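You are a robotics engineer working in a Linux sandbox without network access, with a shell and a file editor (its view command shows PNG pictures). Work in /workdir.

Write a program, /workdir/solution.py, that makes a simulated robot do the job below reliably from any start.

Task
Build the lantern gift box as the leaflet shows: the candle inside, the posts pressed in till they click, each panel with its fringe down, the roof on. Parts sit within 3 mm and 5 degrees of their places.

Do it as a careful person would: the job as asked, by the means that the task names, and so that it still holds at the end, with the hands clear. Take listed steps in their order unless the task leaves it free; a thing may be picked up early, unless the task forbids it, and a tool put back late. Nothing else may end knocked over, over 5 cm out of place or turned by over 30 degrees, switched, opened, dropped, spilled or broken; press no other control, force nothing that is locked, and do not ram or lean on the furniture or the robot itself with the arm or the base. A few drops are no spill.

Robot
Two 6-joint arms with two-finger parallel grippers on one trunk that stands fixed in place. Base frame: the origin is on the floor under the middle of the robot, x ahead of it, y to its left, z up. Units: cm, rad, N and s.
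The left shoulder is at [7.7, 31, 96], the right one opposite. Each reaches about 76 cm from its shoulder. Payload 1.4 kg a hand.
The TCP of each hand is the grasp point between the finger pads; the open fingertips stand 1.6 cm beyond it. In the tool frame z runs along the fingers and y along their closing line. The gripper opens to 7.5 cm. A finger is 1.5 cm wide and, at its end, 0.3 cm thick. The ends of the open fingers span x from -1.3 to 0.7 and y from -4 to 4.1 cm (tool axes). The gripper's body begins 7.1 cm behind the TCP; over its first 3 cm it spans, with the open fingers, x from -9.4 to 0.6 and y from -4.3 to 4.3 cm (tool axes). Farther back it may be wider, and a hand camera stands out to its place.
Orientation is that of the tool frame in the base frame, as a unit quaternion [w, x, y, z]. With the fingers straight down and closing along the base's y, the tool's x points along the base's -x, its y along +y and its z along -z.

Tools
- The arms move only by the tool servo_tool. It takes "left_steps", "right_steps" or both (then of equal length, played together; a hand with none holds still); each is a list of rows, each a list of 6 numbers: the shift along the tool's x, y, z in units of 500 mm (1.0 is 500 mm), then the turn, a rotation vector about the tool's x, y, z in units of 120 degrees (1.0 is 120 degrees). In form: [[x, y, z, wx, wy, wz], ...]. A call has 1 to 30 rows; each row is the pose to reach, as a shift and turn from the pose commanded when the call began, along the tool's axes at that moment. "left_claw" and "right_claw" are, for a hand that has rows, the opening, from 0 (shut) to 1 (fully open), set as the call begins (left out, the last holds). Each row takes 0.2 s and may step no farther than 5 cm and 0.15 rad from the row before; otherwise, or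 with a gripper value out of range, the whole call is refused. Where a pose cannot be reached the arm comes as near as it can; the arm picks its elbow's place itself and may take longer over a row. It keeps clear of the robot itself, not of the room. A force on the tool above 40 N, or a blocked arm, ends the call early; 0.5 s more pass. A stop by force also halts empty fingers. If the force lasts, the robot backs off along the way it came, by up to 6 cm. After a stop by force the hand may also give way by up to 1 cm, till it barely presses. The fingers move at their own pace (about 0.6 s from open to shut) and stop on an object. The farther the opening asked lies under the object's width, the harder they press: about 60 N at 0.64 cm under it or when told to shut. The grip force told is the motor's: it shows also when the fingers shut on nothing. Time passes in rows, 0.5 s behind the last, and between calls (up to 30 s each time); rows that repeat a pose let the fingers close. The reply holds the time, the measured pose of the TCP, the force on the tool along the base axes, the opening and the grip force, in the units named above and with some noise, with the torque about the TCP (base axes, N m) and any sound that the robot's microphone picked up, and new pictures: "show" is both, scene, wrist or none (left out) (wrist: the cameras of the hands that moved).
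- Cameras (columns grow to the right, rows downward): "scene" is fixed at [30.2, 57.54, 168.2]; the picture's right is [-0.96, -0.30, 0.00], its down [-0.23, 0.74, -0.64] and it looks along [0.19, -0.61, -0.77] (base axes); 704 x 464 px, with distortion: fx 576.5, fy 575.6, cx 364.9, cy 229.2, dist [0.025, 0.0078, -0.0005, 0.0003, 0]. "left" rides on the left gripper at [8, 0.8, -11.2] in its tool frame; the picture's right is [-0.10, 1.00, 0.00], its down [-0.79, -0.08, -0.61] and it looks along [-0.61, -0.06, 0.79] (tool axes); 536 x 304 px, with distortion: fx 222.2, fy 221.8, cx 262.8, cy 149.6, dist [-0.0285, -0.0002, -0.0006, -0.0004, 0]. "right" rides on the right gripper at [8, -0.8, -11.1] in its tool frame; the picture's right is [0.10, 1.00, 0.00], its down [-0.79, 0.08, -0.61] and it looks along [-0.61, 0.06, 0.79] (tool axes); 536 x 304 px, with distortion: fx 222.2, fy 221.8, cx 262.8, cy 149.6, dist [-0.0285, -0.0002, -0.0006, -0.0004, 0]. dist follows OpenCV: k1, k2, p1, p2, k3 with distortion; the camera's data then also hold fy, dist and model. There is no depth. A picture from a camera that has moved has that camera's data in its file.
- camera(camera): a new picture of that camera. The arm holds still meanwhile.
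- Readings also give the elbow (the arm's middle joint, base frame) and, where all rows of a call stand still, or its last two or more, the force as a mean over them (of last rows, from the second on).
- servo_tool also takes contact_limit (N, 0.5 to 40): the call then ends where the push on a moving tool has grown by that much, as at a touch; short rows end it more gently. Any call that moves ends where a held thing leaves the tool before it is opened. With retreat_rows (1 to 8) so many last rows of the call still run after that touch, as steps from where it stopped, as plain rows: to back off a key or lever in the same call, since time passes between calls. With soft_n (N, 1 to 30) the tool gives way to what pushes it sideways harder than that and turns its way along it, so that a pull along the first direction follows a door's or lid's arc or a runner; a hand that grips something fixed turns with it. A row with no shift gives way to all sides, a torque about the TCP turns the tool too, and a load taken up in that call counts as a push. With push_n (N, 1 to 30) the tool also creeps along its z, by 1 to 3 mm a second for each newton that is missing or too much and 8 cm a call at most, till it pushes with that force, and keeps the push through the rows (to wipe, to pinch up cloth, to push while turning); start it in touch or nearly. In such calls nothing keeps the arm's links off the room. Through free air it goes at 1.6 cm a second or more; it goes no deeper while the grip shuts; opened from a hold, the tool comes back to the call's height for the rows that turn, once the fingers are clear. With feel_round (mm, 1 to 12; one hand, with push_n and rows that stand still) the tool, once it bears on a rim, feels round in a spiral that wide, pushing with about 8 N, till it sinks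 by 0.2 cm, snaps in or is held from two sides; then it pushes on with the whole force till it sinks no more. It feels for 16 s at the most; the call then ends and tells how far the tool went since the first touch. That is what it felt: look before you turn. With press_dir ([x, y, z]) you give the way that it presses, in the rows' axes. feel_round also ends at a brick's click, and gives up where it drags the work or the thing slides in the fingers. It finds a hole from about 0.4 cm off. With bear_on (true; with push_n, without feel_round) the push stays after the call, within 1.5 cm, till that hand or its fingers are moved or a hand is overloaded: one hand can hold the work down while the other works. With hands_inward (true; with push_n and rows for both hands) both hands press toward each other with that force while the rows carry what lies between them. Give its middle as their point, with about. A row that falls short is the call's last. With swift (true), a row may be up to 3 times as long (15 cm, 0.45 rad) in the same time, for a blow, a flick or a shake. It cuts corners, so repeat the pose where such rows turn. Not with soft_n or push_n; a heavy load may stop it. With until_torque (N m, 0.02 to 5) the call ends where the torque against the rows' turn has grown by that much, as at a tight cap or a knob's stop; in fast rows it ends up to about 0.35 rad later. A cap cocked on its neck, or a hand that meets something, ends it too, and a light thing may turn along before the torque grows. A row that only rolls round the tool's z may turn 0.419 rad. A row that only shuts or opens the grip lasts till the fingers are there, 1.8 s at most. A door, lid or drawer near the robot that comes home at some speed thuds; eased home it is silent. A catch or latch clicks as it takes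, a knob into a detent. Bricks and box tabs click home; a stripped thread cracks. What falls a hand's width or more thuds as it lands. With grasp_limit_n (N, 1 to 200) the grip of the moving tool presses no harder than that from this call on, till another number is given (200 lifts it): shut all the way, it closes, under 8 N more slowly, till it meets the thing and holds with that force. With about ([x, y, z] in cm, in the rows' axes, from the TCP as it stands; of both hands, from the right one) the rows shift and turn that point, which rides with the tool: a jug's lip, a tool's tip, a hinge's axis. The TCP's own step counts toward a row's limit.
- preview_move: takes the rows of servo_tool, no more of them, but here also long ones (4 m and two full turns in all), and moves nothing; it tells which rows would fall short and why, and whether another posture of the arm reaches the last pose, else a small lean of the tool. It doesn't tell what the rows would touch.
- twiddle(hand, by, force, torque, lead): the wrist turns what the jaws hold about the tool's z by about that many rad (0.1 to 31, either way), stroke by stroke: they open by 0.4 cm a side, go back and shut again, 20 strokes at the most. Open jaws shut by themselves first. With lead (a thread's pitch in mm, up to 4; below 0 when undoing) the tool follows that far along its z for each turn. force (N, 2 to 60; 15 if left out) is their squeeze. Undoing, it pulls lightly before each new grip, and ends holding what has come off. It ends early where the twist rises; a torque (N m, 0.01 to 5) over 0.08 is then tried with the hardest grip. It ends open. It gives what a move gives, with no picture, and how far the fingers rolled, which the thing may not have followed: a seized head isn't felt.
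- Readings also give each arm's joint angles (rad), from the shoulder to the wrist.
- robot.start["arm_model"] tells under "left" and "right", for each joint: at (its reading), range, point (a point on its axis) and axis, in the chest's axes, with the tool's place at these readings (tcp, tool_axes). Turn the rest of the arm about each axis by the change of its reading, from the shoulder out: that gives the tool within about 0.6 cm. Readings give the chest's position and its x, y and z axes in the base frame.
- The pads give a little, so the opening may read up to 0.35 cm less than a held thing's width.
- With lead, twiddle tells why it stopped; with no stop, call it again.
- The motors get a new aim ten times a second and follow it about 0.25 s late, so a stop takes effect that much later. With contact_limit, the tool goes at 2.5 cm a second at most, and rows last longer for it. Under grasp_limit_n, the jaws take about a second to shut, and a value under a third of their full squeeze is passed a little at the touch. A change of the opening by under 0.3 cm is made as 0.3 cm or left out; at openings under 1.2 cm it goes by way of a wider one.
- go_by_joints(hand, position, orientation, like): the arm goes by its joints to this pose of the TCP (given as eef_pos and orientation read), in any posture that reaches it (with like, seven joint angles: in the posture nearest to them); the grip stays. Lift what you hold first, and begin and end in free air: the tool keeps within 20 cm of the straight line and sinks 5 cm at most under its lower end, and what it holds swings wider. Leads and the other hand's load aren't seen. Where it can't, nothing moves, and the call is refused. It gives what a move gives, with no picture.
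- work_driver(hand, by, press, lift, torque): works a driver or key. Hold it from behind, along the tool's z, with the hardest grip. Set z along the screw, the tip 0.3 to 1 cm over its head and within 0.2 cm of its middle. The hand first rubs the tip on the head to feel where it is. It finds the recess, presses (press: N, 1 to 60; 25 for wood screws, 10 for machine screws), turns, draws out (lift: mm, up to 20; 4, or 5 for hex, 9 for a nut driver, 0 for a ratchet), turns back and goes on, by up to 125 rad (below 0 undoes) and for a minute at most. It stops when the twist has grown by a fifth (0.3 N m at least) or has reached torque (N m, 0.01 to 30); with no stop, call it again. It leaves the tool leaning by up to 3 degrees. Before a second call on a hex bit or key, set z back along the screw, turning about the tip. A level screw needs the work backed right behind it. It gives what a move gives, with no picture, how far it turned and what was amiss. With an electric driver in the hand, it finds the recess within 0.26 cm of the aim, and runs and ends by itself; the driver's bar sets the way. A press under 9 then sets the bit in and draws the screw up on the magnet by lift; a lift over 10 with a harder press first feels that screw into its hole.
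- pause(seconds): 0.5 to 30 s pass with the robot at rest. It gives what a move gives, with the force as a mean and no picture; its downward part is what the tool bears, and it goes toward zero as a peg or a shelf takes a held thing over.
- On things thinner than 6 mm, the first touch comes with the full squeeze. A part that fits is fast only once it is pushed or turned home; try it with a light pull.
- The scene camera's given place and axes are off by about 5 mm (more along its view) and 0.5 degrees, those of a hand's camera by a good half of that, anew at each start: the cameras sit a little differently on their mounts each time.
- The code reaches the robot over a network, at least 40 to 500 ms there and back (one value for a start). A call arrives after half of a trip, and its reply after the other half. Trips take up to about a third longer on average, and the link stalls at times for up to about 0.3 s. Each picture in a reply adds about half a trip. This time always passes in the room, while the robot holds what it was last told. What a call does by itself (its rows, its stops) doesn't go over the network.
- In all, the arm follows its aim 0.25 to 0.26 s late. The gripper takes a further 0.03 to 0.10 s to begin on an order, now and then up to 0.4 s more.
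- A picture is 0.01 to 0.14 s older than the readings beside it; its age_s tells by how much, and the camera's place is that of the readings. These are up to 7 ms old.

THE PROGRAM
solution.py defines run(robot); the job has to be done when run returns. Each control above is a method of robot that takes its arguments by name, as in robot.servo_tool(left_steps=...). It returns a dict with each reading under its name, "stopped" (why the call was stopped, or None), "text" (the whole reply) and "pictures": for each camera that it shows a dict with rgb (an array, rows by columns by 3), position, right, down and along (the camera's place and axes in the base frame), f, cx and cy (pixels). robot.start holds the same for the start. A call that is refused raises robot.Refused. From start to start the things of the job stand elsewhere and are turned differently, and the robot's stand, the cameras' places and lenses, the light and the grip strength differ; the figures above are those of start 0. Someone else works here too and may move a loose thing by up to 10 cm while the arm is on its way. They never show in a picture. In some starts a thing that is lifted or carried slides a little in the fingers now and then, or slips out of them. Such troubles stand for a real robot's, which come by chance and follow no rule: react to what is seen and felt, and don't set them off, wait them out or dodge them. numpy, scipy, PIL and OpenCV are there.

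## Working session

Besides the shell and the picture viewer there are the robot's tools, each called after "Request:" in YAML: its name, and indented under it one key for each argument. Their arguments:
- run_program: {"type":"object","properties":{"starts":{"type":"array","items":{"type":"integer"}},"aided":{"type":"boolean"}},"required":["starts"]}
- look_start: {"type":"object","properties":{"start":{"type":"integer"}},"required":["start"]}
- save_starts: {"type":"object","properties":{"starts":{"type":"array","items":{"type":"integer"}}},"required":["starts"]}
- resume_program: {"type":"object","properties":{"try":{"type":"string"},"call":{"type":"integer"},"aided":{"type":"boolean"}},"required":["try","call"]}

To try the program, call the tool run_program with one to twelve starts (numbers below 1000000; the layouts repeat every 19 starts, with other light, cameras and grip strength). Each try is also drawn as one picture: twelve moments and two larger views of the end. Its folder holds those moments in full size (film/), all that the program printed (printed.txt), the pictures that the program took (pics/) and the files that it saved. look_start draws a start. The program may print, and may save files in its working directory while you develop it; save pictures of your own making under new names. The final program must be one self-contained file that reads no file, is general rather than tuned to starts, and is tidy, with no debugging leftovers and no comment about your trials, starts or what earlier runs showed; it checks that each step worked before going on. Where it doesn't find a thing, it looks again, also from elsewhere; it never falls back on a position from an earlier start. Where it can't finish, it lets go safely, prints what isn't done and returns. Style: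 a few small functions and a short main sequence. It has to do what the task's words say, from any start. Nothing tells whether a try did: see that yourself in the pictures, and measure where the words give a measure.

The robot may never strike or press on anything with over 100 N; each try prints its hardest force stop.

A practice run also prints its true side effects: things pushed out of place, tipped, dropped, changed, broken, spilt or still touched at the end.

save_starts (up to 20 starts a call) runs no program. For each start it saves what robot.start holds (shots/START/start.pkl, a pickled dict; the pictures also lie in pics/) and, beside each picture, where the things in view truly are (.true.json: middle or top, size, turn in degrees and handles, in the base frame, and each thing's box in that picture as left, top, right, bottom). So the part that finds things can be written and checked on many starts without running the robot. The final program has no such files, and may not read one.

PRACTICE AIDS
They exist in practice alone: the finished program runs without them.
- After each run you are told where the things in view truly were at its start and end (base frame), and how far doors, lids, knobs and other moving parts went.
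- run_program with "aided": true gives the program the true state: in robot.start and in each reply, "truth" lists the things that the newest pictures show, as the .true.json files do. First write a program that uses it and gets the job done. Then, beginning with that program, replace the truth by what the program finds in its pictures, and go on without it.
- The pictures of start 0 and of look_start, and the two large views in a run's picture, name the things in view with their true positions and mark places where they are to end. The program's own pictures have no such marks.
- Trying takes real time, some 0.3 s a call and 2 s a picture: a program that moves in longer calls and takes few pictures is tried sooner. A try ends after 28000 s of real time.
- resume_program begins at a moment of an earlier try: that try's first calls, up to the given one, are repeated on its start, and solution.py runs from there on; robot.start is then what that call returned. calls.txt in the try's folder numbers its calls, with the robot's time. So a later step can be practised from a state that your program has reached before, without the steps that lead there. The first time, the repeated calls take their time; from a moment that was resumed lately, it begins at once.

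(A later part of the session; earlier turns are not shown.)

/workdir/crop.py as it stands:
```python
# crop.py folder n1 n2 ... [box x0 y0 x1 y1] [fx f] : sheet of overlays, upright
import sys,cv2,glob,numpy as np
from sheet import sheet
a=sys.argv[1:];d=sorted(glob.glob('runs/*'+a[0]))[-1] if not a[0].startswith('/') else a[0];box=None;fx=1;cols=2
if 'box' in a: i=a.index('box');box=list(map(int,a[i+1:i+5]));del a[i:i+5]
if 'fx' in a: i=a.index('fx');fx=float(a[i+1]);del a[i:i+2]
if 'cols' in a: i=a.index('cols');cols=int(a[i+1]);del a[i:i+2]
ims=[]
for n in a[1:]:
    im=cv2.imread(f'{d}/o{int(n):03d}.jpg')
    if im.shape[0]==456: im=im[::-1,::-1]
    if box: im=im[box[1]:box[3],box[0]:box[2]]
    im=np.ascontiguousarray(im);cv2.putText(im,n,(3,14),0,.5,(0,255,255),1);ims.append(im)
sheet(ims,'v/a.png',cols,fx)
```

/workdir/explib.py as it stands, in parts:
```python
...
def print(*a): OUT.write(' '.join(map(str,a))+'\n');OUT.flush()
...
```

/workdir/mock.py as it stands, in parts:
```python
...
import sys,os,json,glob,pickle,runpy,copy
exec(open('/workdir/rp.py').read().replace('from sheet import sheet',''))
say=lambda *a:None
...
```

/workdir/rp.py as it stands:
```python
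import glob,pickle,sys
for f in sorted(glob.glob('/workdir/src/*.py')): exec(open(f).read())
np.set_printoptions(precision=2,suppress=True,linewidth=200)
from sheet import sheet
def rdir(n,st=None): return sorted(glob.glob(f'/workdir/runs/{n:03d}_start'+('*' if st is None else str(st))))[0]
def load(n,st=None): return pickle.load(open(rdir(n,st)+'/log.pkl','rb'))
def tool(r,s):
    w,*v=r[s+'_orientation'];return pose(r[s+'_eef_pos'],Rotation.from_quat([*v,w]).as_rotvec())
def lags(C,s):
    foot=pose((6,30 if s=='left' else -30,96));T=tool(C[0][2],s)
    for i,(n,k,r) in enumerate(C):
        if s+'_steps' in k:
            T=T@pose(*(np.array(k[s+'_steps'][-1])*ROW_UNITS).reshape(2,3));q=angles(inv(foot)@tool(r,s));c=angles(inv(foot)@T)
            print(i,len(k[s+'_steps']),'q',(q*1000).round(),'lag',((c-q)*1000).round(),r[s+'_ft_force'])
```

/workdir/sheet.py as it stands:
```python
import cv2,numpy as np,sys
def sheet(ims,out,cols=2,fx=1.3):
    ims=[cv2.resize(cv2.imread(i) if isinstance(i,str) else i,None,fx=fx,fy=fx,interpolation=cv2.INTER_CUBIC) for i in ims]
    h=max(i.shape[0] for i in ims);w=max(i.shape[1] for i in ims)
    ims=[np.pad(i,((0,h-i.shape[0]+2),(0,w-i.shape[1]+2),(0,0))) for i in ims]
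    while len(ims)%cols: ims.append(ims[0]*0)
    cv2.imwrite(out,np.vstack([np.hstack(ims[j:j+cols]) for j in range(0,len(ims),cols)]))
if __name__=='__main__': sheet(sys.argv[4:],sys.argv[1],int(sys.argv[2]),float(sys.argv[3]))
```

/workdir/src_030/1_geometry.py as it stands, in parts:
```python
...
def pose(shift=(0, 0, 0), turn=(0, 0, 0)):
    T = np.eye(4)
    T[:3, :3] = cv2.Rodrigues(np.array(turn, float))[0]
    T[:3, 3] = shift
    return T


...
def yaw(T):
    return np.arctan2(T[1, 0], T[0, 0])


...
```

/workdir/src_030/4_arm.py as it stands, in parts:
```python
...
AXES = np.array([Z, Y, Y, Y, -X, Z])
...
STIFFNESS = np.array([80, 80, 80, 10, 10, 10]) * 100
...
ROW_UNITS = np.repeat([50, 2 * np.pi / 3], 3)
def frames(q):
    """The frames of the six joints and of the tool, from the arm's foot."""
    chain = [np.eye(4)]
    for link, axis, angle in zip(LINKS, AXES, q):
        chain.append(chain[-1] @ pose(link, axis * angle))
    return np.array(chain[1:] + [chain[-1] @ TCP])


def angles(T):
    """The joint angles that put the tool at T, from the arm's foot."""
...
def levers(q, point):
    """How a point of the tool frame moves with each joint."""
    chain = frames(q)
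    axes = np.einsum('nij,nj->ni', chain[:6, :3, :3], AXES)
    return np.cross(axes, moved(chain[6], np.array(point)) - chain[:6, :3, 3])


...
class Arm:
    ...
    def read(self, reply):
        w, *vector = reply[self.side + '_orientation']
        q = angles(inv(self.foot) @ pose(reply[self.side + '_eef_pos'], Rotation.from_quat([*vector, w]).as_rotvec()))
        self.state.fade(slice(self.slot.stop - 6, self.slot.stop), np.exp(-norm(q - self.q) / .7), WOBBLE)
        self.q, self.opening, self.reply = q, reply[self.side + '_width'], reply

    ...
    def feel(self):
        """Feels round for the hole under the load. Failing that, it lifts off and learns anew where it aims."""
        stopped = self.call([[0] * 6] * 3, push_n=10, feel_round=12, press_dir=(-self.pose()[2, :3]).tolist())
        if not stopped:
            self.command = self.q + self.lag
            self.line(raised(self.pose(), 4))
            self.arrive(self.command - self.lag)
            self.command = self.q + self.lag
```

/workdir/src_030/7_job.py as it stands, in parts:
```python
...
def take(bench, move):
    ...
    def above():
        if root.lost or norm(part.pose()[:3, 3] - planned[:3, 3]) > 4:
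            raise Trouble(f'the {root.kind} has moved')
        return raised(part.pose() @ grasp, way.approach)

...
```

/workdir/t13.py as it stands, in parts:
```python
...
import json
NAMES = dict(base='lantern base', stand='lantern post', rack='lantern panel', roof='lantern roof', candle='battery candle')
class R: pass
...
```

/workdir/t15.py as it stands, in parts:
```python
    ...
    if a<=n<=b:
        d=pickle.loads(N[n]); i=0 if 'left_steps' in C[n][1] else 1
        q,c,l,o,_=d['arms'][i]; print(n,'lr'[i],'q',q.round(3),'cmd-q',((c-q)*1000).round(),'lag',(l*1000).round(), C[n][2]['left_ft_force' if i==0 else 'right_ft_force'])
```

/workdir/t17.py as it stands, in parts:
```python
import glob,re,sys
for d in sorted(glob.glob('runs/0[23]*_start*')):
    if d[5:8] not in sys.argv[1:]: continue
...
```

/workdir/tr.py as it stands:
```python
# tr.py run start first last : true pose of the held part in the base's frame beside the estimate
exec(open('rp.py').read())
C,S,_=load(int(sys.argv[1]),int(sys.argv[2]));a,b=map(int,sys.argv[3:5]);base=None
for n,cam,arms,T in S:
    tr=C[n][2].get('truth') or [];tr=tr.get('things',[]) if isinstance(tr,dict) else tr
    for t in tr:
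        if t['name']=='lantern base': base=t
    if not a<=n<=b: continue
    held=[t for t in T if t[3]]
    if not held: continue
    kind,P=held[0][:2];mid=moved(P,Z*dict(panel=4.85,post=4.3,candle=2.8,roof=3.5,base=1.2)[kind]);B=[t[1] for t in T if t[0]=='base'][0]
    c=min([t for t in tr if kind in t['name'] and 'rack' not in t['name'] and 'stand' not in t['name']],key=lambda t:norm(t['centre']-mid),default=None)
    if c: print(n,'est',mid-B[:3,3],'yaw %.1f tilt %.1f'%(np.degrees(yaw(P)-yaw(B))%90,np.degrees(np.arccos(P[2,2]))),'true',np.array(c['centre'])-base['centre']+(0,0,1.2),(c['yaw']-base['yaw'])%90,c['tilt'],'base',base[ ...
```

```bash
cd /workdir && awk '/^PLAN/{n++} n>=5' runs/030_start178/out.txt | grep -v "trials\|settle" | cut -c1-150 | tail -42; python3 tr.py 30 178 200 300 | cut -c1-130 | tail -14
```

```text
  look 309 r ro0.91 poLOST
  look 311 r ba0.87 st0.80 ra0.99 ro0.85 poLOST
  look 313 r ba0.84 st0.98 ra0.95 ro0.94 poLOST
  look 315 r ba0.78 st0.94 ra0.99 ro0.79 poLOST
TROUBLE the post is nowhere to be seen
  look 318 r ba0.77 st0.93 ra0.95 ro0.84 poLOST
  look 320 s ba0.91 st0.99 ra0.86 ro0.83 poLOST
  look 322 l ba0.86 st0.98 ra0.97 ro0.92 poLOST
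  look 324 l ba0.93 st0.98 ra0.89 ro0.92 poLOST
  look 326 l ba1.00 st0.92 ra0.97 ro0.94 poLOST
  look 328 l ba0.93 st0.98 ra0.98 poLOST
  look 330 l ba0.89 st0.94 ra0.85 ro0.82 poLOST
  look 332 l ba0.94 st0.98 ra0.95 ro0.95 poLOST
  look 334 l ba0.88 st0.99 ra0.98 ro1.00 poLOST
  look 337 r ba0.86 st0.94 ra0.99 ro0.94 poLOST
  look 339 r ba0.87 st0.97 ra0.96 ro0.92 poLOST
  look 341 r ba1.00 st0.99 ra0.97 ro0.96 poLOST
  look 343 r ro0.93 poLOST
  look 345 r ba0.88 st0.80 ra0.97 ro0.84 poLOST
  look 347 r ba0.87 st0.98 ra0.96 ro0.95 poLOST
  look 349 r ba0.79 st0.93 ra0.98 ro0.82 poLOST
TROUBLE the post is nowhere to be seen
  look 352 r ba0.77 st0.92 ra0.97 ro0.83 poLOST
  look 354 s ba0.90 st0.99 ra0.87 ro0.83 poLOST
  look 356 l ba0.86 st0.99 ra0.97 ro0.96 poLOST
  look 358 l ba0.92 st0.99 ra0.92 ro0.92 poLOST
  look 360 l st0.96 ra0.99 ro0.94 poLOST
  look 362 l ba0.91 st0.97 ra0.98 poLOST
  look 364 l ba0.91 st0.95 ra0.89 ro0.80 poLOST
  look 366 l ba0.93 st0.97 ra0.96 ro0.94 poLOST
  look 368 l ba0.86 st0.98 ra0.97 ro0.98 poLOST
  look 371 r ba0.86 st0.94 ra0.98 ro0.95 poLOST
  look 373 r ba0.88 st0.96 ra0.96 ro0.93 poLOST
  look 375 r ba1.00 st0.99 ra0.97 ro0.96 poLOST
  look 377 r ro0.92 poLOST
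  look 379 r ba0.89 st0.78 ra0.98 ro0.85 poLOST
  look 381 r ba0.86 st0.99 ra0.94 ro0.96 poLOST
  look 383 r ba0.79 st0.94 ra0.99 ro0.82 poLOST
TROUBLE the post is nowhere to be seen
  look 386 r ba0.79 st0.91 ra0.97 ro0.82 poLOST
  look 388 s ba0.91 st0.99 ra0.87 ro0.84 poLOST
calls 389 clock None cpu 83.96
222 est [-5.53 -3.94  9.65] yaw 0.8 tilt 6.4 true [-5.6 -5.   9.9] 88.0 24 base [33.9, 0.6] 86.0 None
225 est [-4.79 -4.88  9.03] yaw 0.7 tilt 3.2 true [-4.9 -5.3  9.1] 88.0 17 base [33.9, 0.6] 86.0 None
229 est [-5.02 -4.4   8.64] yaw 89.0 tilt 2.8 true [-5.1 -4.7  8.7] 87.0 14 base [33.9, 0.6] 86.0 None
232 est [-4.86 -4.29  8.65] yaw 89.9 tilt 2.0 true [-4.9 -4.5  8.7] 88.0 11 base [33.9, 0.6] 86.0 None
234 est [-5.01 -4.49  8.65] yaw 90.0 tilt 4.3 true [-5.  -4.5  8.7] 89.0 9 base [33.9, 0.6] 86.0 None
239 est [-5.8  -1.99  9.56] yaw 89.9 tilt 0.9 true [-5.8 -2.   9.7] 89.0 9 base [33.9, 0.6] 86.0 None
243 est [-5.8  -1.9   9.72] yaw 89.8 tilt 6.4 true [-5.8 -2.1  9.7] 88.0 9 base [33.9, 0.6] 86.0 None
247 est [-4.61 -4.83  8.91] yaw 89.8 tilt 2.7 true [-4.6 -4.8  8.9] 89.0 3 base [33.9, 0.6] 86.0 None
251 est [-4.68 -4.76  8.72] yaw 89.8 tilt 0.7 true [-4.7 -4.7  8.7] 89.0 1 base [33.9, 0.6] 86.0 None
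253 est [-4.63 -4.91  8.09] yaw 89.9 tilt 0.1 true [-4.6 -4.8  8.1] 89.0 0 base [33.9, 0.6] 86.0 None
257 est [-4.85 -4.45  8.62] yaw 89.7 tilt 1.1 true [-4.8 -4.6  8.8] 89.0 1 base [33.9, 0.6] 86.0 None
261 est [-4.81 -3.82  8.74] yaw 89.8 tilt 0.4 true [-4.8 -3.9  8.7] 0.0 0 base [33.9, 0.6] 86.0 None
263 est [-4.79 -3.92  8.68] yaw 89.6 tilt 0.3 true [-4.8 -4.   8.6] 89.0 1 base [33.9, 0.6] 86.0 None
272 est [-6.5  -0.88  6.68] yaw 1.4 tilt 3.0 true [-4.8 -4.4  6.7] 0.0 0 base [32.2, 4.2] 87.0 None
```

```bash
cd /workdir && awk '/look 247/{p=1} /look 280/{p=0} p' runs/030_start178/out.txt | cut -c1-170 | head -50; python3 crop.py 030_start178 263 272 275 278 fx .9
```

```text
  look 247 l ba0.94 ro0.82 po0.96 held [-0.4  -0.03 -0.34 -0.66 22.91 -0.82]
  settle 250 x3 0.13
    trials [1.]
  look 251 l ba0.94 ro0.78 po1.00 held [-0.43 -0.02 -0.31 -0.57 23.55 -0.71]
  hover [ 0.4   0.2   2.02 -0.32  0.59 -0.16] aim [0.28 0.05] drift [-0.04 -0.17]
  down [ 0.6   0.27  1.35  0.   -0.29 -0.05]
    trials [0.95]
  look 253 l ba0.91 ro0.78 po0.95 held [-0.45 -0.02 -0.29 -0.5  24.03 -0.59]
  end [ 0.58  0.29  1.39 -0.01  0.12 -0.1 ]
    trials [1.]
  look 257 r ba0.84 st0.97 ro0.76 po1.00 held [-0.37 -0.02 -0.44 -0.37 24.   -0.37]
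  settle 260 x3 0.08
    trials [0.95]
  look 261 l ba0.90 ro0.80 po0.95 held [-0.41 -0.02 -0.43 -0.24 24.15 -0.19]
  settle 262 x1 0.08
    trials [0.95]
  look 263 l ba0.91 ro0.78 po0.95 held [-0.41 -0.02 -0.41 -0.22 24.28 -0.15]
  hover [-0.39  0.04  1.98 -0.29 -0.01 -0.43] aim [-0.28 -0.05] drift [ 0.11 -0.04]
  down [-0.16  0.1   1.36  0.39 -0.43  0.27]
   ! 265 None {'the left tool went since the first touch': [-0.25, 0.04, -0.06]}
  felt [-2.81 -1.7   0.89 -1.26  0.36  0.14] False
  press 12 [-3.19 -1.81  0.34 -1.1   1.34  0.31] False
  press 20 [-3.25 -1.81  0.26 -0.63  1.68  0.42] False
  press 28 [-3.3  -1.88  0.25 -0.23  2.07  0.68] False
   ! 271 None {'heard': 'snap'}
  press 36 [-3.49 -1.88 -0.    0.3   2.86  1.25] True
    trials [0.67 0.59]
  look 272 l ro0.88 po0.67 held [-0.47 -0.02 -0.46 -0.21 24.2  -0.01]
  end [-3.53 -1.81 -0.02  0.33  2.92  1.39]
  look 275 l baLOST ro0.74
  left at [0. 0. 0. 0. 0. 0.] 0.19
TROUBLE the post did not stay in its place
  look 278 l baLOST ro0.95 poLOST
  look 281 r ba0.78 st0.99 ra0.89 poLOST
  look 286 s ba0.89 st0.99 ra0.86 ro0.84 poLOST
  look 288 l ba0.87 st0.97 ra0.96 ro0.96 poLOST
  look 290 l ba0.92 st0.99 ra0.87 ro0.94 poLOST
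  look 292 l st0.93 ra0.98 ro0.93 poLOST
  look 294 l ba0.93 st0.97 ra0.98 poLOST
  look 296 l ba0.90 st0.95 ra0.89 ro0.80 poLOST
  look 298 l ba0.93 st0.98 ra0.97 ro0.95 poLOST
  look 300 l ba0.87 st0.98 ra0.97 ro0.99 poLOST
  look 303 r ba0.83 st0.94 ra0.97 ro0.94 poLOST
  look 305 r ba0.88 st0.98 ra0.96 ro0.93 poLOST
  look 307 r ba1.00 st0.99 ra0.97 ro0.97 poLOST
  look 309 r ro0.91 poLOST
  look 311 r ba0.87 st0.80 ra0.99 ro0.85 poLOST
  look 313 r ba0.84 st0.98 ra0.95 ro0.94 poLOST
  look 315 r ba0.78 st0.94 ra0.99 ro0.79 poLOST
TROUBLE the post is nowhere to be seen
```

```bash
cd /workdir && python3 - <<'E'
exec(open('/workdir/rp.py').read())
C,S,N=load(30,178)
for n,cam,arms,T in S:
    if n in (263,272,275,281,286,288,300):
        B=[t for t in T if t[0]=='base']
        print(n,[(t[1][:2,3].round(1),round(np.degrees(yaw(t[1])))) for t in B],[t[1][:2,3].round(1) for t in T if t[0]=='post'])
print([(t['name'],t['centre']) for t in C[300][2]['truth'] if t['name'] in('lantern post','lantern base')])
# how far do things turn when someone moves them
for d in sorted(glob.glob('runs/0[23]*_start*')):
    if d[5:8] not in ('027','028','030'): continue
    out=open(d+'/out.txt').read()
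    if 'has moved' not in out: continue
    C,S,N=pickle.load(open(d+'/log.pkl','rb')); last={}
    for i,(n,k,r) in enumerate(C):
        tr=r.get('truth') or []
        for t in tr:
            if sum(u['name']==t['name'] for u in tr)==1 and 'post'!=t['name'][-4:] and 'panel'!=t['name'][-5:]:
                p=last.get(t['name'])
                if p and norm(np.subtract(p['centre'],t['centre']))>2 and abs(p['centre'][2]-t['centre'][2])<.2 and r.get('left_grip_force',0)+r.get('right_grip_force',0)<1:
                    print(d[5:],i,t['name'],p['centre'][:2],t['centre'][:2],p['yaw'],t['yaw'])
                last[t['name']]=t
E
```

```text
263 [(array([34. ,  0.7]), 86)] [array([38.3, -4.1]), array([47.3, 11.6]), array([29.2, -3.2]), array([54.1,  7.8])]
272 [(array([34. ,  0.7]), 86)] [array([38.3, -4.1]), array([47.2, 11.6]), array([27.5,  0.1]), array([54.1,  7.8])]
275 [] [array([47.2, 11.6]), array([54.1,  7.8])]
281 [(array([32.4,  4.3]), -3)] [array([27.6, -0. ]), array([47.2, 11.6]), array([54.1,  7.8])]
286 [(array([32.3,  4.4]), -3)] [array([27.6,  0.1]), array([47.2, 11.7]), array([54.1,  7.9])]
288 [(array([32.3,  4.4]), -3)] [array([27.6,  0.1]), array([47.2, 11.8]), array([54.1,  8. ])]
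300 [(array([32.3,  4.4]), -3)] [array([27.5,  0.1]), array([47.1, 11.7]), array([54.1,  7.9])]
[('lantern base', [32.2, 4.2, 75.2]), ('lantern post', [47.2, 11.4, 80.5]), ('lantern post', [36.6, -0.7, 80.7]), ('lantern post', [27.4, -0.2, 80.7]), ('lantern post', [54.1, 7.6, 80.5])]
027_start126 18 lantern base [46.7, -5.0] [45.8, 0.7] -5.0 -6.0
027_start128 20 lantern base [52.0, 9.1] [58.0, 8.6] -173.0 -173.0
027_start128 21 lantern base [58.0, 8.6] [61.1, 8.3] -173.0 -172.0
027_start133 20 lantern base [44.3, 1.0] [39.7, 4.7] -176.0 -174.0
027_start146 38 battery candle [58.7, 30.3] [54.2, 34.9] 28.0 28.0
028_start161 20 lantern base [63.8, 5.4] [66.3, 11.8] -92.0 -95.0
030_start176 21 lantern base [62.2, 24.2] [60.1, 24.2] -20.0 -22.0
030_start176 22 lantern base [60.1, 24.2] [54.0, 24.0] -22.0 -33.0
030_start180 20 lantern base [63.8, 5.4] [68.2, 9.8] -92.0 -99.0
030_start184 38 battery candle [58.7, 30.3] [59.2, 24.6] 28.0 29.0
```

View /workdir/v/a.png

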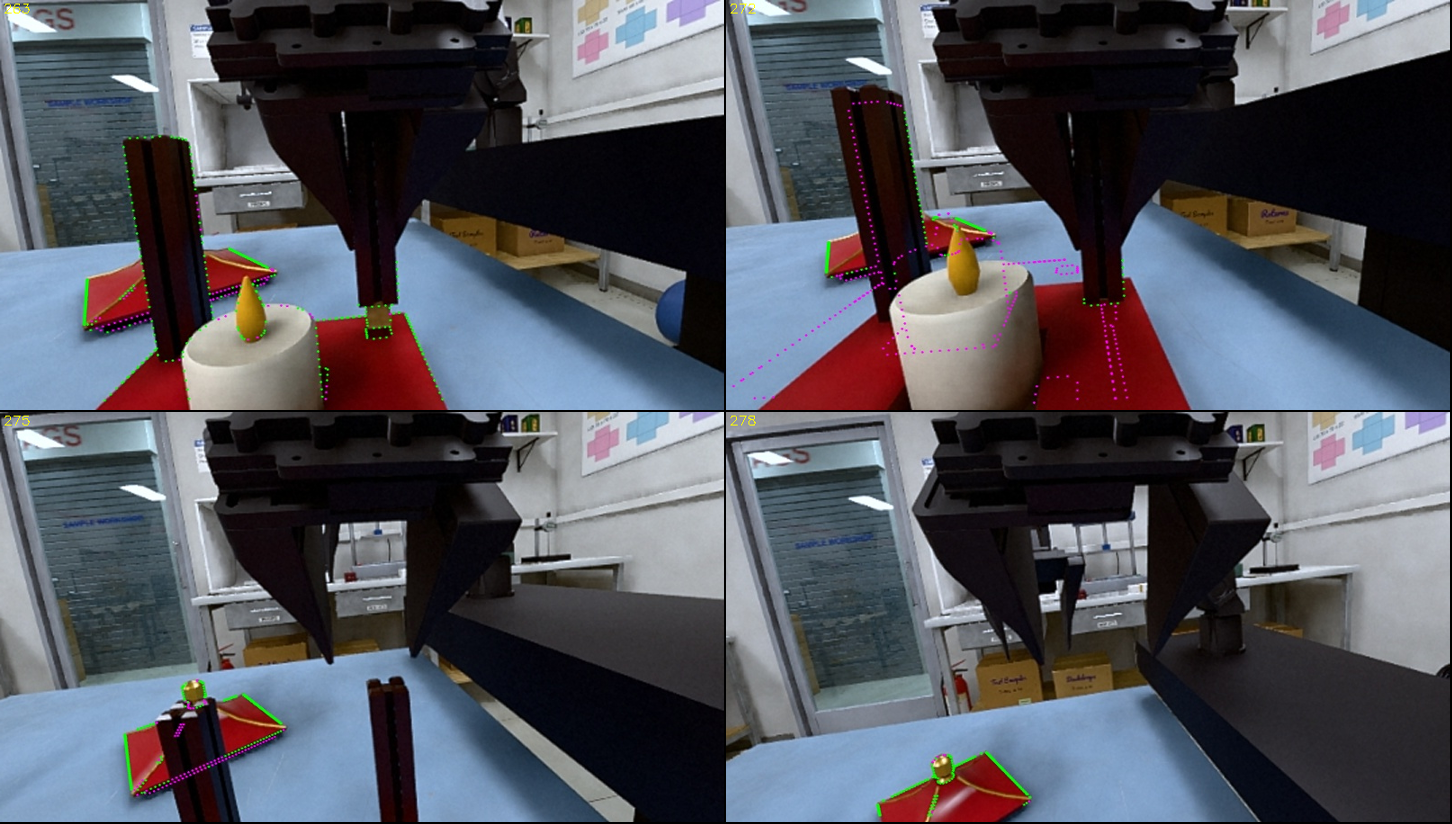

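```bash
cd /workdir && cat > t18.py <<'E'
exec(open('/workdir/rp.py').read())
for d in sorted(glob.glob('runs/0[23]*_start*')):
    if d[5:8] not in sys.argv[1:]: continue
    C,S,N=pickle.load(open(d+'/log.pkl','rb'))
    for i,(n,k,r) in enumerate(C):
        if 'feel_round' in k:
            s='left' if 'left_steps' in k else 'right'; P=lambda j:np.subtract(C[j][2][s+'_eef_pos'],C[i-1][2][s+'_eef_pos'])
            print(d[5:],i,'%.1fs'%(r['clock']-C[i-1][2]['clock']),(r['stopped'] or 'None')[:60],r.get('heard',''),P(i),r[s+'_ft_force'],*([] if r['stopped'] else ['|',P(i+1),C[i+1][2][s+'_ft_force'],P(i+2),C[i+2][2][s+'_ft_force']]))
E
python3 t18.py 020 021 022 023 024 025 026 027 028 030 | cut -c1-230
```

```text
021_start100 122 4.0s stopped in row 3 (left hand): it sank and bears again, or is  [-0.16  0.08 -1.11] [0.7, 0.1, 0.0]
021_start100 146 3.7s stopped in row 3 (left hand): it sank and bears again, or is  [-0.05 -0.08 -1.05] [0.1, -0.1, 0.0]
021_start100 190 3.6s stopped in row 3 (left hand): it sank and bears again, or is snap [-0.06 -0.06 -1.27] [-0.1, 0.1, -1.0]
021_start102 93 3.1s stopped in row 3 (left hand): it sank and bears again, or is  [ 0.03  0.01 -0.97] [0.2, -0.1, 0.2]
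021_start102 137 6.2s stopped in row 3 (left hand): it sank and bears again, or is snap [ 0.05  0.22 -1.16] [-0.4, -0.2, -0.4]
021_start107 94 7.9s stopped in row 3 (right hand): it sank and bears again, or i snap [-0.26  0.22 -1.28] [0.2, 0.3, -0.7]
021_start107 117 8.3s stopped in row 3 (right hand): it sank and bears again, or i snap [-0.19  0.22 -1.23] [0.7, 1.1, -1.1]
021_start107 139 3.3s stopped in row 3 (right hand): it sank and bears again, or i  [-0.11 -0.03 -1.04] [-0.1, 0.0, 0.9]
021_start107 162 16.9s None  [0.16 0.36 0.  ] [-3.1, -2.6, 7.3] | [0.72 0.8  2.77] [0.3, -0.5, -2.3] [0.69 0.87 3.24] [0.1, 1.4, 1.0]
021_start107 170 9.8s stopped in row 3 (right hand): it sank and bears again, or i snap [-0.11 -0.1  -1.31] [-0.3, 1.2, -0.2]
021_start108 113 16.8s stopped in row 3 (right hand): it sank and bears again, or i snap [-0.24 -0.05 -1.27] [1.3, 1.4, -1.7]
021_start108 137 11.5s stopped in row 3 (right hand): it sank and bears again, or i snap [-0.33 -0.02 -1.28] [0.2, -0.1, -1.6]
021_start108 196 17.7s None  [-0.41  0.37 -1.22] [-0.5, -8.6, 11.7] | [-1.35  0.59  1.19] [0.3, -0.1, -0.9] [-1.36  0.85  1.63] [0.4, 0.4, 0.2]
021_start108 204 10.7s stopped in row 3 (right hand): it sank and bears again, or i  [-0.19 -0.17 -1.12] [0.3, 0.2, 0.6]
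021_start109 110 11.3s stopped in row 3 (right hand): it sank and bears again, or i snap [-0.22  0.   -1.23] [-1.8, -0.8, -2.2]
021_start109 134 2.9s stopped in row 3 (right hand): it sank and bears again, or i  [-0.03 -0.01 -1.01] [0.1, 0.2, 0.3]
021_start109 156 10.9s stopped in row 3 (right hand): it sank and bears again, or i snap [-0.12 -0.07 -1.27] [0.1, 0.4, -1.8]
021_start109 178 5.8s stopped in row 3 (right hand): it sank and bears again, or i  [-0.1  -0.01 -1.13] [0.0, 0.0, -0.4]
021_start113 77 8.2s stopped in row 3 (right hand): it sank and bears again, or i snap [-0.01  0.2  -1.28] [-0.2, 0.3, -2.7]
021_start113 123 6.7s stopped in row 3 (right hand): it sank and bears again, or i snap [-0.24  0.16 -1.29] [-0.2, 1.2, -1.1]
021_start113 143 5.6s stopped in row 3 (right hand): it sank and bears again, or i snap [-0.22  0.02 -1.21] [0.4, 0.1, -1.4]
021_start95 108 12.1s stopped in row 3 (right hand): it sank and bears again, or i snap [-0.26 -0.09 -1.14] [-1.2, -2.1, -2.7]
021_start95 129 2.8s stopped in row 3 (right hand): it sank and bears again, or i  [-0.03 -0.06 -1.06] [0.1, -0.2, -0.3]
021_start95 156 7.9s stopped in row 3 (right hand): it sank and bears again, or i snap [-0.15  0.01 -1.29] [0.7, -1.3, -1.9]
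021_start95 180 7.0s stopped in row 3 (right hand): it sank and bears again, or i snap [-0.14  0.04 -1.25] [-0.3, 0.7, -1.9]
021_start97 114 16.9s None  [-0.25  0.49 -0.07] [-3.6, -3.4, 8.6] | [-0.95  1.07  2.29] [1.5, -1.5, 0.1] [-0.87  1.5   2.6 ] [1.1, 0.0, -0.5]
027_start114 132 7.7s stopped in row 3 (right hand): it sank and bears again, or i snap [-0.17 -0.19 -1.31] [-0.1, 0.1, -1.2]
027_start114 152 11.4s stopped in row 3 (right hand): it sank and bears again, or i snap [-0.56 -0.19 -1.34] [-1.0, -0.4, -0.4]
027_start114 174 4.4s stopped in row 3 (right hand): it sank and bears again, or i  [-0.15  0.07 -1.09] [-0.3, 0.4, -0.3]
027_start116 149 4.4s stopped in row 3 (left hand): it sank and bears again, or is  [-0.18  0.1  -1.08] [0.3, 0.9, 0.1]
027_start116 172 7.3s stopped in row 3 (left hand): it sank and bears again, or is snap [-0.02  0.06 -1.2 ] [-0.8, 0.1, -2.2]
027_start116 208 17.8s None  [-0.55  0.4  -0.17] [-1.8, -6.7, 10.0] | [-0.89  0.46  0.73] [-1.4, -3.5, -0.3] [-1.61  0.64  0.64] [-0.8, -1.0, -0.4]
027_start116 216 11.7s stopped in row 3 (right hand): it sank and bears again, or i snap [-0.31  0.13 -1.25] [-1.1, 0.1, 0.0]
027_start117 80 3.5s stopped in row 3 (right hand): it sank and bears again, or i  [-0.01 -0.04 -0.99] [1.6, -0.1, 0.4]
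027_start117 103 17.1s None  [ 0.24  0.23 -0.22] [-5.4, -3.8, 9.8] | [0.71 0.63 1.15] [-1.9, -1.1, -1.1] [1.01 0.98 1.94] [-0.2, 0.5, 0.9]
027_start117 118 6.5s stopped in row 3 (right hand): it sank and bears again, or i snap [-0.05  0.   -1.19] [-1.1, -1.7, -1.0]
027_start117 144 18.1s None  [ 0.35  0.17 -1.44] [-2.9, -4.4, 8.5] | [ 0.47  0.33 -0.27] [0.0, -0.5, -1.1] [1.   1.08 0.86] [-0.7, -1.4, 2.0]
027_start117 160 8.3s stopped in row 3 (right hand): it sank and bears again, or i  [-0.03  0.13 -1.1 ] [0.8, 0.9, 0.9]
027_start117 190 16.8s None  [ 0.21  0.29 -0.18] [-2.4, -2.1, 9.0] | [0.96 0.91 2.23] [1.0, 0.7, -1.3] [0.86 0.99 2.76] [-1.4, -0.4, 0.2]
027_start117 208 6.3s stopped in row 3 (right hand): it sank and bears again, or i snap [-0.17  0.1  -1.24] [0.9, 0.3, -0.9]
027_start119 100 2.5s stopped in row 3 (left hand): it sank and bears again, or is  [-0.1   0.01 -1.03] [-0.4, 0.2, 0.7]
027_start119 121 3.4s stopped in row 3 (left hand): it sank and bears again, or is  [-0.1   0.01 -1.02] [0.0, 0.3, -0.9]
027_start119 146 4.1s stopped in row 3 (left hand): it sank and bears again, or is  [-0.13  0.01 -1.15] [-0.4, -0.3, -0.2]
027_start121 100 4.2s stopped in row 3 (left hand): it sank and bears again, or is  [-0.05  0.02 -1.03] [0.2, -1.2, 0.7]
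027_start121 149 6.6s stopped in row 3 (left hand): it sank and bears again, or is  [-0.24  0.02 -1.14] [0.0, 0.3, 0.0]
027_start121 191 2.6s stopped in row 3 (left hand): it sank and bears again, or is  [-0.11 -0.06 -1.1 ] [1.2, 0.7, 0.5]
027_start126 128 7.9s stopped in row 3 (right hand): it sank and bears again, or i snap [-0.19 -0.17 -1.13] [-1.2, -1.1, -0.9]
027_start126 177 6.7s stopped in row 3 (right hand): it sank and bears again, or i  [-0.1  -0.07 -1.11] [1.5, -0.5, -0.4]
027_start127 149 9.4s stopped in row 3 (right hand): it sank and bears again, or i snap [-0.21  0.25 -1.22] [0.3, 0.4, -1.5]
027_start127 174 6.5s stopped in row 3 (right hand): it sank and bears again, or i snap [-0.13  0.   -1.16] [0.4, 0.3, -0.9]
027_start128 130 5.4s stopped in row 3 (right hand): it sank and bears again, or i snap [-0.08  0.08 -1.17] [0.1, 1.6, -1.7]
027_start128 150 10.4s stopped in row 3 (right hand): it sank and bears again, or i snap [-0.16 -0.1  -1.24] [0.7, -0.3, -1.6]
027_start128 175 8.6s stopped in row 3 (right hand): it sank and bears again, or i snap [-0.1  -0.03 -1.17] [-0.1, 0.2, -1.8]
027_start133 108 18.5s None  [-0.44  0.37 -1.14] [-1.9, -4.5, 9.9] | [-0.52  0.65  0.1 ] [-0.4, -1.2, -0.2] [-0.99  1.47  0.28] [-0.3, -0.1, 1.9]
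027_start133 147 8.2s stopped in row 3 (right hand): it sank and bears again, or i snap [-0.28 -0.09 -1.29] [0.1, 1.0, -0.4]
027_start133 169 9.5s stopped in row 3 (right hand): it sank and bears again, or i snap [-0.25  0.   -1.3 ] [0.3, -0.8, -1.0]
027_start133 193 6.1s stopped in row 3 (right hand): it sank and bears again, or i snap [ 0.08 -0.06 -1.13] [-1.1, 0.4, 0.0]
027_start135 112 11.1s stopped in row 3 (left hand): it sank and bears again, or is  [-0.21 -0.19 -1.04] [0.1, -0.6, 0.4]
027_start135 163 17.1s None  [-0.18  0.48 -0.08] [-4.0, -1.5, 9.3] | [-1.06  1.15  2.28] [-0.6, -0.6, -2.8] [-0.81  1.46  2.64] [0.6, 0.8, 0.0]
027_start135 217 16.3s stopped in row 3 (right hand): it sank and bears again, or i snap [-0.31  0.   -1.29] [1.8, 2.6, -1.2]
027_start138 123 11.3s stopped in row 3 (left hand): it sank and bears again, or is  [-0.21  0.07 -1.14] [0.3, -0.1, -0.3]
027_start138 147 2.6s stopped in row 3 (left hand): it sank and bears again, or is snap [-0.01  0.03 -1.19] [-0.6, 0.0, -0.8]
027_start146 121 17.4s stopped in row 3 (right hand): it sank and bears again, or i snap [-0.4  -0.2  -1.31] [-1.2, -1.5, -2.4]
027_start146 146 16.8s None  [-0.42  0.36 -0.14] [-0.6, -5.0, 9.5] | [-1.14  0.38  0.9 ] [-0.7, -0.3, -0.6] [-1.4   0.64  1.16] [-3.1, -4.2, 0.2]
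027_start146 160 11.3s stopped in row 3 (right hand): it sank and bears again, or i snap [-0.12  0.04 -1.19] [-0.1, 0.3, -1.8]
027_start146 184 7.6s stopped in row 3 (right hand): it sank and bears again, or i snap [-0.08  0.15 -1.14] [1.0, 0.7, -1.3]
027_start146 218 7.7s stopped in row 3 (right hand): it sank and bears again, or i  [ 0.05  0.09 -1.07] [-0.2, 0.7, 0.8]
028_start153 83 7.9s stopped in row 3 (right hand): it sank and bears again, or i snap [-0.1   0.05 -1.22] [0.3, 1.0, -2.3]
028_start153 108 7.3s stopped in row 3 (right hand): it sank and bears again, or i snap [-0.06 -0.11 -1.31] [-0.4, 0.6, -1.5]
028_start153 128 2.8s stopped in row 3 (right hand): it sank and bears again, or i snap [-0.02  0.02 -1.2 ] [-1.7, -0.6, 0.5]
028_start153 153 6.8s stopped in row 3 (right hand): it sank and bears again, or i snap [-0.11 -0.06 -1.27] [0.0, 0.7, -1.5]
028_start156 78 6.4s stopped in row 3 (right hand): it sank and bears again, or i snap [-0.1  -0.03 -1.25] [0.5, -0.1, -1.6]
028_start156 100 7.6s stopped in row 3 (right hand): it sank and bears again, or i snap [-0.27  0.06 -1.22] [-0.5, -0.1, -0.2]
028_start156 123 11.8s stopped in row 3 (right hand): it sank and bears again, or i snap [-0.11 -0.06 -1.29] [0.6, 0.3, -0.5]
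028_start156 145 6.4s stopped in row 3 (right hand): it sank and bears again, or i  [ 0.03 -0.18 -1.05] [-1.2, 0.1, 0.6]
028_start158 106 6.5s stopped in row 3 (right hand): it sank and bears again, or i  [-0.2  -0.03 -1.06] [0.6, 0.5, 0.0]
028_start158 154 2.3s stopped in row 3 (right hand): it sank and bears again, or i snap [-0.07  0.03 -1.18] [-0.4, -0.2, -2.6]
028_start160 80 2.7s stopped in row 3 (right hand): it sank and bears again, or i  [-0.04  0.04 -0.99] [-0.3, 0.1, 0.0]
028_start160 103 5.4s stopped in row 3 (right hand): it sank and bears again, or i snap [ 0.07 -0.06 -1.15] [-0.3, 1.0, -1.1]
028_start160 124 11.3s stopped in row 3 (right hand): it sank and bears again, or i snap [-0.08 -0.21 -1.23] [-0.9, -0.1, -0.1]
028_start162 83 7.8s stopped in row 3 (right hand): it sank and bears again, or i snap [-0.14 -0.01 -1.24] [0.9, -0.3, 0.5]
028_start162 104 7.1s stopped in row 3 (right hand): it sank and bears again, or i snap [-0.05  0.01 -1.24] [-0.2, -0.4, -1.2]
028_start162 147 6.6s stopped in row 3 (right hand): it sank and bears again, or i snap [-0.05 -0.03 -1.21] [0.6, 0.2, -1.7]
028_start163 104 2.9s stopped in row 3 (right hand): it sank and bears again, or i  [-0.07  0.09 -1.02] [-0.5, 1.3, -0.5]
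028_start163 149 7.4s stopped in row 3 (right hand): it sank and bears again, or i snap [-0.16  0.06 -1.16] [1.2, 0.7, -0.6]
028_start163 170 6.6s stopped in row 3 (right hand): it sank and bears again, or i snap [-0.06 -0.02 -1.24] [0.9, 0.7, -1.1]
028_start165 108 4.8s stopped in row 3 (right hand): it sank and bears again, or i snap [-0.18  0.   -1.22] [-0.9, 0.5, -3.1]
028_start165 156 18.2s None  [-0.35  0.35 -1.24] [-0.6, -5.8, 9.6] | [-0.55  0.54  0.15] [1.6, 1.8, -1.3] [-1.05  1.43  1.09] [-0.4, -0.4, 1.2]
028_start165 212 9.9s stopped in row 3 (right hand): it sank and bears again, or i snap [ 0.01 -0.45 -1.27] [1.6, 0.8, -0.6]
028_start167 84 12.1s stopped in row 3 (right hand): it sank and bears again, or i snap [-0.36 -0.11 -1.31] [-2.7, -3.0, 1.4]
028_start167 134 9.0s stopped in row 3 (right hand): it sank and bears again, or i snap [ 0.03  0.18 -1.22] [0.5, 0.9, -2.2]
028_start167 155 11.3s stopped in row 3 (right hand): it sank and bears again, or i  [-0.13 -0.22 -1.16] [-0.7, 0.6, 0.5]
028_start168 93 6.3s stopped in row 3 (right hand): it sank and bears again, or i snap [ 0.01  0.04 -1.18] [0.1, 1.3, -2.2]
028_start168 120 7.8s stopped in row 3 (right hand): it sank and bears again, or i snap [-0.2   0.04 -1.23] [-0.4, 0.7, -1.6]
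028_start168 141 8.4s stopped in row 3 (right hand): it sank and bears again, or i snap [-0.29 -0.02 -1.17] [-1.3, -0.4, -0.7]
028_start168 165 17.3s None  [-0.42  0.1  -0.15] [-1.9, -3.8, 8.9] | [-1.35  0.03  1.99] [0.0, -0.4, -1.0] [-1.4   0.27  2.4 ] [0.1, -0.2, 1.4]
028_start168 182 8.0s stopped in row 3 (right hand): it sank and bears again, or i snap [-0.37 -0.11 -1.21] [-1.3, -1.3, -1.1]
028_start169 91 17.0s None  [-0.44  0.4  -0.08] [-2.0, -5.1, 9.6] | [-0.71  1.44  1.68] [-1.2, -3.5, 0.7] [-1.08  1.65  1.38] [-0.5, 1.0, 1.2]
028_start169 131 17.1s None  [-0.37  0.42 -0.12] [-3.6, -6.0, 9.7] | [-0.83  0.84  1.32] [1.2, -0.2, -1.6] [-0.91  1.37  1.86] [0.4, 0.0, 0.5]
028_start169 171 4.3s stopped in row 3 (right hand): it sank and bears again, or i snap [-0.06 -0.06 -1.23] [2.0, 1.5, -1.1]
028_start170 113 5.6s stopped in row 3 (right hand): it sank and bears again, or i snap [-0.07  0.   -1.19] [0.1, -0.1, -0.4]
028_start170 160 2.5s stopped in row 3 (right hand): it sank and bears again, or i  [ 0.01 -0.02 -1.02] [0.1, 0.2, 1.0]
030_start171 133 6.8s stopped in row 3 (right hand): it sank and bears again, or i snap [-0.19  0.07 -1.26] [-1.5, -1.0, -0.7]
030_start172 111 4.4s stopped in row 3 (right hand): it sank and bears again, or i snap [-0.28  0.02 -1.17] [-1.5, -0.6, -0.7]
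030_start172 155 17.8s None  [ 0.26  0.22 -1.19] [-4.3, -2.0, 8.4] | [0.79 0.69 1.09] [0.0, 1.4, -0.6] [1.   0.94 1.61] [-0.5, 0.0, 0.6]
030_start173 108 3.3s stopped in row 3 (right hand): it sank and bears again, or i  [-0.03  0.02 -1.04] [-1.1, 0.4, -1.1]
030_start173 131 10.3s stopped in row 3 (right hand): it sank and bears again, or i  [-0.23 -0.16 -1.09] [-0.1, -0.2, 0.1]
030_start173 158 6.1s stopped in row 3 (right hand): it sank and bears again, or i  [-0.13 -0.13 -1.12] [-0.2, 0.4, 0.7]
030_start174 80 11.3s stopped in row 3 (right hand): it sank and bears again, or i snap [-0.12  0.28 -1.36] [0.6, -0.7, -1.6]
030_start174 101 3.9s stopped in row 3 (right hand): it sank and bears again, or i snap [-0.04  0.14 -1.18] [0.3, -0.1, -1.1]
030_start176 108 7.7s stopped in row 3 (left hand): it sank and bears again, or is snap [-0.12  0.17 -1.32] [0.1, 0.3, -0.1]
030_start176 129 8.8s stopped in row 3 (left hand): it sank and bears again, or is snap [-0.09  0.2  -1.26] [-1.3, 1.4, -0.9]
030_start176 150 2.8s stopped in row 3 (left hand): it sank and bears again, or is  [-0.02  0.03 -1.05] [1.1, -0.8, -0.1]
030_start176 172 5.1s stopped in row 3 (left hand): it sank and bears again, or is snap [ 0.09  0.13 -1.3 ] [-0.5, 0.0, -1.7]
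030_start178 135 18.1s None  [-0.16  0.12 -1.28] [-0.1, 0.5, 7.6] | [-1.08  1.23  0.25] [-0.8, 1.3, -1.0] [-0.94  1.25  0.71] [-0.6, -0.4, -0.7]
030_start178 236 17.0s None  [-0.06  0.24 -0.19] [-0.3, -0.3, 6.9] | [-1.02  2.23  1.3 ] [0.0, -0.9, -1.8] [-0.59  2.3   1.54] [0.3, 0.7, 0.0]
030_start178 265 17.9s None  [-0.06  0.2  -1.43] [-1.1, -2.2, 7.3] | [-1.56  2.51 -0.85] [0.4, -0.9, -3.1] [-1.48  2.74 -0.48] [0.1, 0.2, -2.0]
030_start180 99 3.6s stopped in row 3 (right hand): it sank and bears again, or i snap [-0.16  0.17 -1.22] [1.1, 1.2, -0.7]
030_start180 143 3.8s stopped in row 3 (right hand): it sank and bears again, or i snap [-0.01  0.   -1.21] [0.6, -0.1, -0.2]
030_start180 165 3.5s stopped in row 3 (right hand): it sank and bears again, or i snap [-0.05 -0.02 -1.21] [-0.2, 0.1, -1.6]
030_start183 104 7.7s stopped in row 3 (right hand): it sank and bears again, or i snap [-0.18 -0.06 -1.29] [0.9, -0.5, -1.8]
030_start183 128 7.1s stopped in row 3 (right hand): it sank and bears again, or i snap [ 0.02  0.02 -1.22] [0.2, 0.0, -1.1]
030_start183 154 6.4s stopped in row 3 (right hand): it sank and bears again, or i snap [-0.07  0.04 -1.21] [0.2, 0.4, -1.5]
030_start183 175 9.2s stopped in row 3 (right hand): it sank and bears again, or i  [-0.01 -0.16 -1.08] [0.8, 0.0, -0.5]
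030_start184 129 18.7s stopped in row 3 (right hand): it sank and bears again, or i snap [-0.26  0.01 -1.38] [0.4, 1.3, -0.7]
030_start184 153 8.9s stopped in row 3 (right hand): it sank and bears again, or i snap [-0.17  0.33 -1.23] [0.7, 0.6, 0.6]
030_start184 209 10.0s stopped in row 3 (right hand): it sank and bears again, or i  [-0.21 -0.24 -1.08] [0.7, 0.6, 0.6]
030_start185 175 5.0s stopped in row 3 (left hand): it sank and bears again, or is snap [-0.06  0.07 -1.2 ] [0.4, -0.1, -1.1]
030_start185 198 4.5s stopped in row 3 (left hand): it sank and bears again, or is snap [ 0.1   0.12 -1.23] [-0.2, 0.2, -0.8]
030_start185 234 17.3s None  [ 0.21  0.22 -0.12] [-3.7, -4.1, 8.6] | [0.74 0.89 1.51] [0.2, -0.6, -1.4] [0.92 1.09 2.2 ] [-3.6, -2.3, 0.5]
030_start185 254 17.3s None  [ 0.16  0.3  -0.08] [-2.6, -4.0, 6.7] | [0.58 0.8  1.48] [-0.3, -0.7, -1.3] [0.78 1.01 2.22] [-0.6, 0.9, 0.0]
030_start185 267 3.8s stopped in row 3 (right hand): it sank and bears again, or i  [-0.01 -0.08 -1.07] [-0.5, 0.5, 0.5]
030_start187 79 7.4s stopped in row 3 (right hand): it sank and bears again, or i snap [-0.2   0.06 -1.23] [0.3, -0.1, -1.9]
030_start187 103 8.0s stopped in row 3 (right hand): it sank and bears again, or i snap [-0.16 -0.05 -1.28] [0.1, 0.6, -1.1]
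030_start187 127 8.8s stopped in row 3 (right hand): it sank and bears again, or i snap [-0.18  0.09 -1.26] [2.2, 0.6, 0.6]
030_start187 150 2.6s stopped in row 3 (right hand): it sank and bears again, or i  [-0.09  0.05 -1.07] [0.4, -0.2, -0.5]
030_start189 72 3.8s stopped in row 3 (right hand): it sank and bears again, or i  [-0.1  -0.03 -0.96] [0.5, 0.0, -0.3]
030_start189 97 6.8s stopped in row 3 (right hand): it sank and bears again, or i snap [-0.11 -0.06 -1.23] [-0.4, -0.1, -0.7]
030_start189 119 6.9s stopped in row 3 (right hand): it sank and bears again, or i snap [-0.18  0.14 -1.22] [-0.4, 0.4, -1.7]
030_start189 139 3.7s stopped in row 3 (right hand): it sank and bears again, or i  [-0.03 -0.07 -1.03] [-0.2, 1.3, 0.1]
```

```bash
cd /workdir && python3 - <<'E'
exec(open('/workdir/rp.py').read())
import re,collections
cnt=collections.Counter()
for d in sorted(glob.glob('runs/0[23]*_start*')):
    if d[5:8] not in ('027','028','030'): continue
    C,S,N=pickle.load(open(d+'/log.pkl','rb'))
    for n,k,r in C[1:]:
        if r['stopped']: cnt[(tuple(a for a in k if 'steps' not in a and a!='press_dir'),re.sub(r'[\d.]+|left|right','#',r['stopped']))]+=1
for k,v in cnt.items(): print(v,k)
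C,S,N=load(30,178); print([l for l in C[265][2]['text'].split('\n') if 'touch' in l or 'feel' in l or 'push' in l])
E
```

```text
6 ((), 'stopped in row # (# hand): the held thing # the tool; the commanded pose is now the measured one')
97 (('push_n', 'feel_round'), 'stopped in row # (# hand): it sank and bears again, or is held from two sides; the commanded pose is now the measured one')
16 (('contact_limit',), "stopped in row # (# hand): the force on the tool changed by as much as was asked; the commanded pose now lies on the row's line, as far along as the tool got")
['the left tool went since the first touch: [-0.25, 0.04, -0.06]']
```

```bash
cd /workdir && cat > t19.py <<'E'
exec(open('/workdir/rp.py').read())
A=[];B=[]
for d in sorted(glob.glob('runs/0[23]*_start*')):
    if d[5:8] not in sys.argv[1:]: continue
    C,S,N=pickle.load(open(d+'/log.pkl','rb'))
    for i,(n,k,r) in enumerate(C):
        if 'feel_round' in k and not r['stopped']:
            s='left' if 'left_steps' in k else 'right'; foot=pose((6,30 if s=='left' else -30,96))
            q=angles(inv(foot)@tool(r,s)); ch=frames(q); axes=np.einsum('nij,nj->ni',ch[:6,:3,:3],AXES)
            tau=levers(q,(0,0,0))@r[s+'_ft_force']+100*axes@r[s+'_wrist_torque']
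            T=tool(C[i+2][2],s)
            for j in (i+2,i+1): T=T@inv(pose(*(np.array(C[j][1][s+'_steps'][-1])*ROW_UNITS).reshape(2,3)))
            c=angles(inv(foot)@T); pred=q-tau/STIFFNESS
            A.append(-tau/STIFFNESS);B.append(c-q)
            print(d[5:],i,'true',((c-q)*1000).round(),'pred',((pred-q)*1000).round(),'cm true',(frames(c)[6]-ch[6])[:3,3].round(1),'left',(frames(c)[6]-frames(pred)[6])[:3,3].round(1))
A,B=np.array(A),np.array(B);print((A*B).sum(0)/(A*A).sum(0))
E
python3 t19.py 027 028 030 | cut -c1-200
```

```text
027_start116 208 true [ 16.  55.  20. -49.  16.  10.] pred [   6.   53.   13. -114.    6.   -6.] cm true [-1.2  0.3 -3.2] left [-1.5 -1.3 -0.8]
027_start117 103 true [ -0.  45.   8. -88.   9.  13.] pred [  -1.   39.    2. -150.   -1.   18.] cm true [ 0.9  0.9 -1.9] left [-1.6 -0.9 -0.8]
027_start117 144 true [  0.  42.   8. -94.   0.   0.] pred [   1.   33.    2. -124.    5.  -16.] cm true [ 0.8  1.1 -1.7] left [-0.6 -0.9 -0.7]
027_start117 190 true [ -2.  32.   8. -78.   9. -12.] pred [ -1.  32.  10. -73.  -2. -14.] cm true [ 0.8  0.9 -1.1] left [0.  0.3 0.1]
027_start133 108 true [ 17.  51.   5. -58.  27.   3.] pred [  10.   49.   13. -120.   42.   -0.] cm true [-0.6  1.2 -2.6] left [-1.  -0.9  0.1]
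027_start135 163 true [12. 31. 16. -4. 18. 16.] pred [ 10.  30.  11. -44.  42.  13.] cm true [-0.8  1.  -1.3] left [-1.2  0.  -0.3]
027_start146 146 true [ 14.  50.  21. -46.  18.   9.] pred [ 13.  47.  14. -69.  30.   2.] cm true [-1.1  0.2 -2.7] left [-0.4 -0.8 -0.5]
028_start165 156 true [ 18.  41.   9. -63.  30.  20.] pred [  14.   37.    5. -111.   49.    1.] cm true [-0.8  1.2 -1.7] left [-0.7 -1.2 -0.5]
028_start168 165 true [ 11.  36.  14. -15.  33.  10.] pred [  6.  30.   6. -87.  38.  -9.] cm true [-1.2  0.2 -1.4] left [-1.7 -1.5 -0.5]
028_start169 91 true [ 18.  51.  10. -62.  39.   6.] pred [  12.   46.   10. -130.   45.   -8.] cm true [-0.8  1.4 -2.5] left [-1.4 -1.2 -0.3]
028_start169 131 true [ 14.  47.   8. -39.  35.  26.] pred [  14.   37.    1. -153.   55.   29.] cm true [-0.7  1.  -2. ] left [-2.3 -2.2 -0.8]
030_start172 155 true [  1.  33.   6. -79.   1.  -6.] pred [  -7.   26.    0. -117.  -26.  -25.] cm true [ 0.9  0.9 -1.2] left [-1.5 -0.3 -0.4]
030_start178 135 true [  3.  35.  26.   0. -13.   1.] pred [-1. 35. 21. 12. -2. -1.] cm true [-1.   1.2 -2. ] left [ 0.  -0.1 -0.1]
030_start178 236 true [11. 32. 22. 49. 34. 15.] pred [ 2. 32. 23. 55. 36.  5.] cm true [-0.7  2.4 -2.2] left [0.5 0.  0.1]
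030_start178 265 true [10. 34. 35. 76. 27. 25.] pred [ 7. 33. 25. 72. 60. 42.] cm true [-1.8  2.9 -3. ] left [-0.8  0.2 -0.1]
030_start185 234 true [ -1.  42.   6. -84.   5. -13.] pred [  -3.   32.    1. -137.   -6.  -20.] cm true [ 0.7  1.  -1.7] left [-1.2 -1.1 -0.7]
030_start185 254 true [ -1.  42.   7. -76.   5. -17.] pred [   1.   24.   -2. -123.    7.  -16.] cm true [ 0.6  0.8 -1.7] left [-0.9 -1.5 -1.2]
[1.26 1.12 1.21 0.55 0.62 0.59]
```

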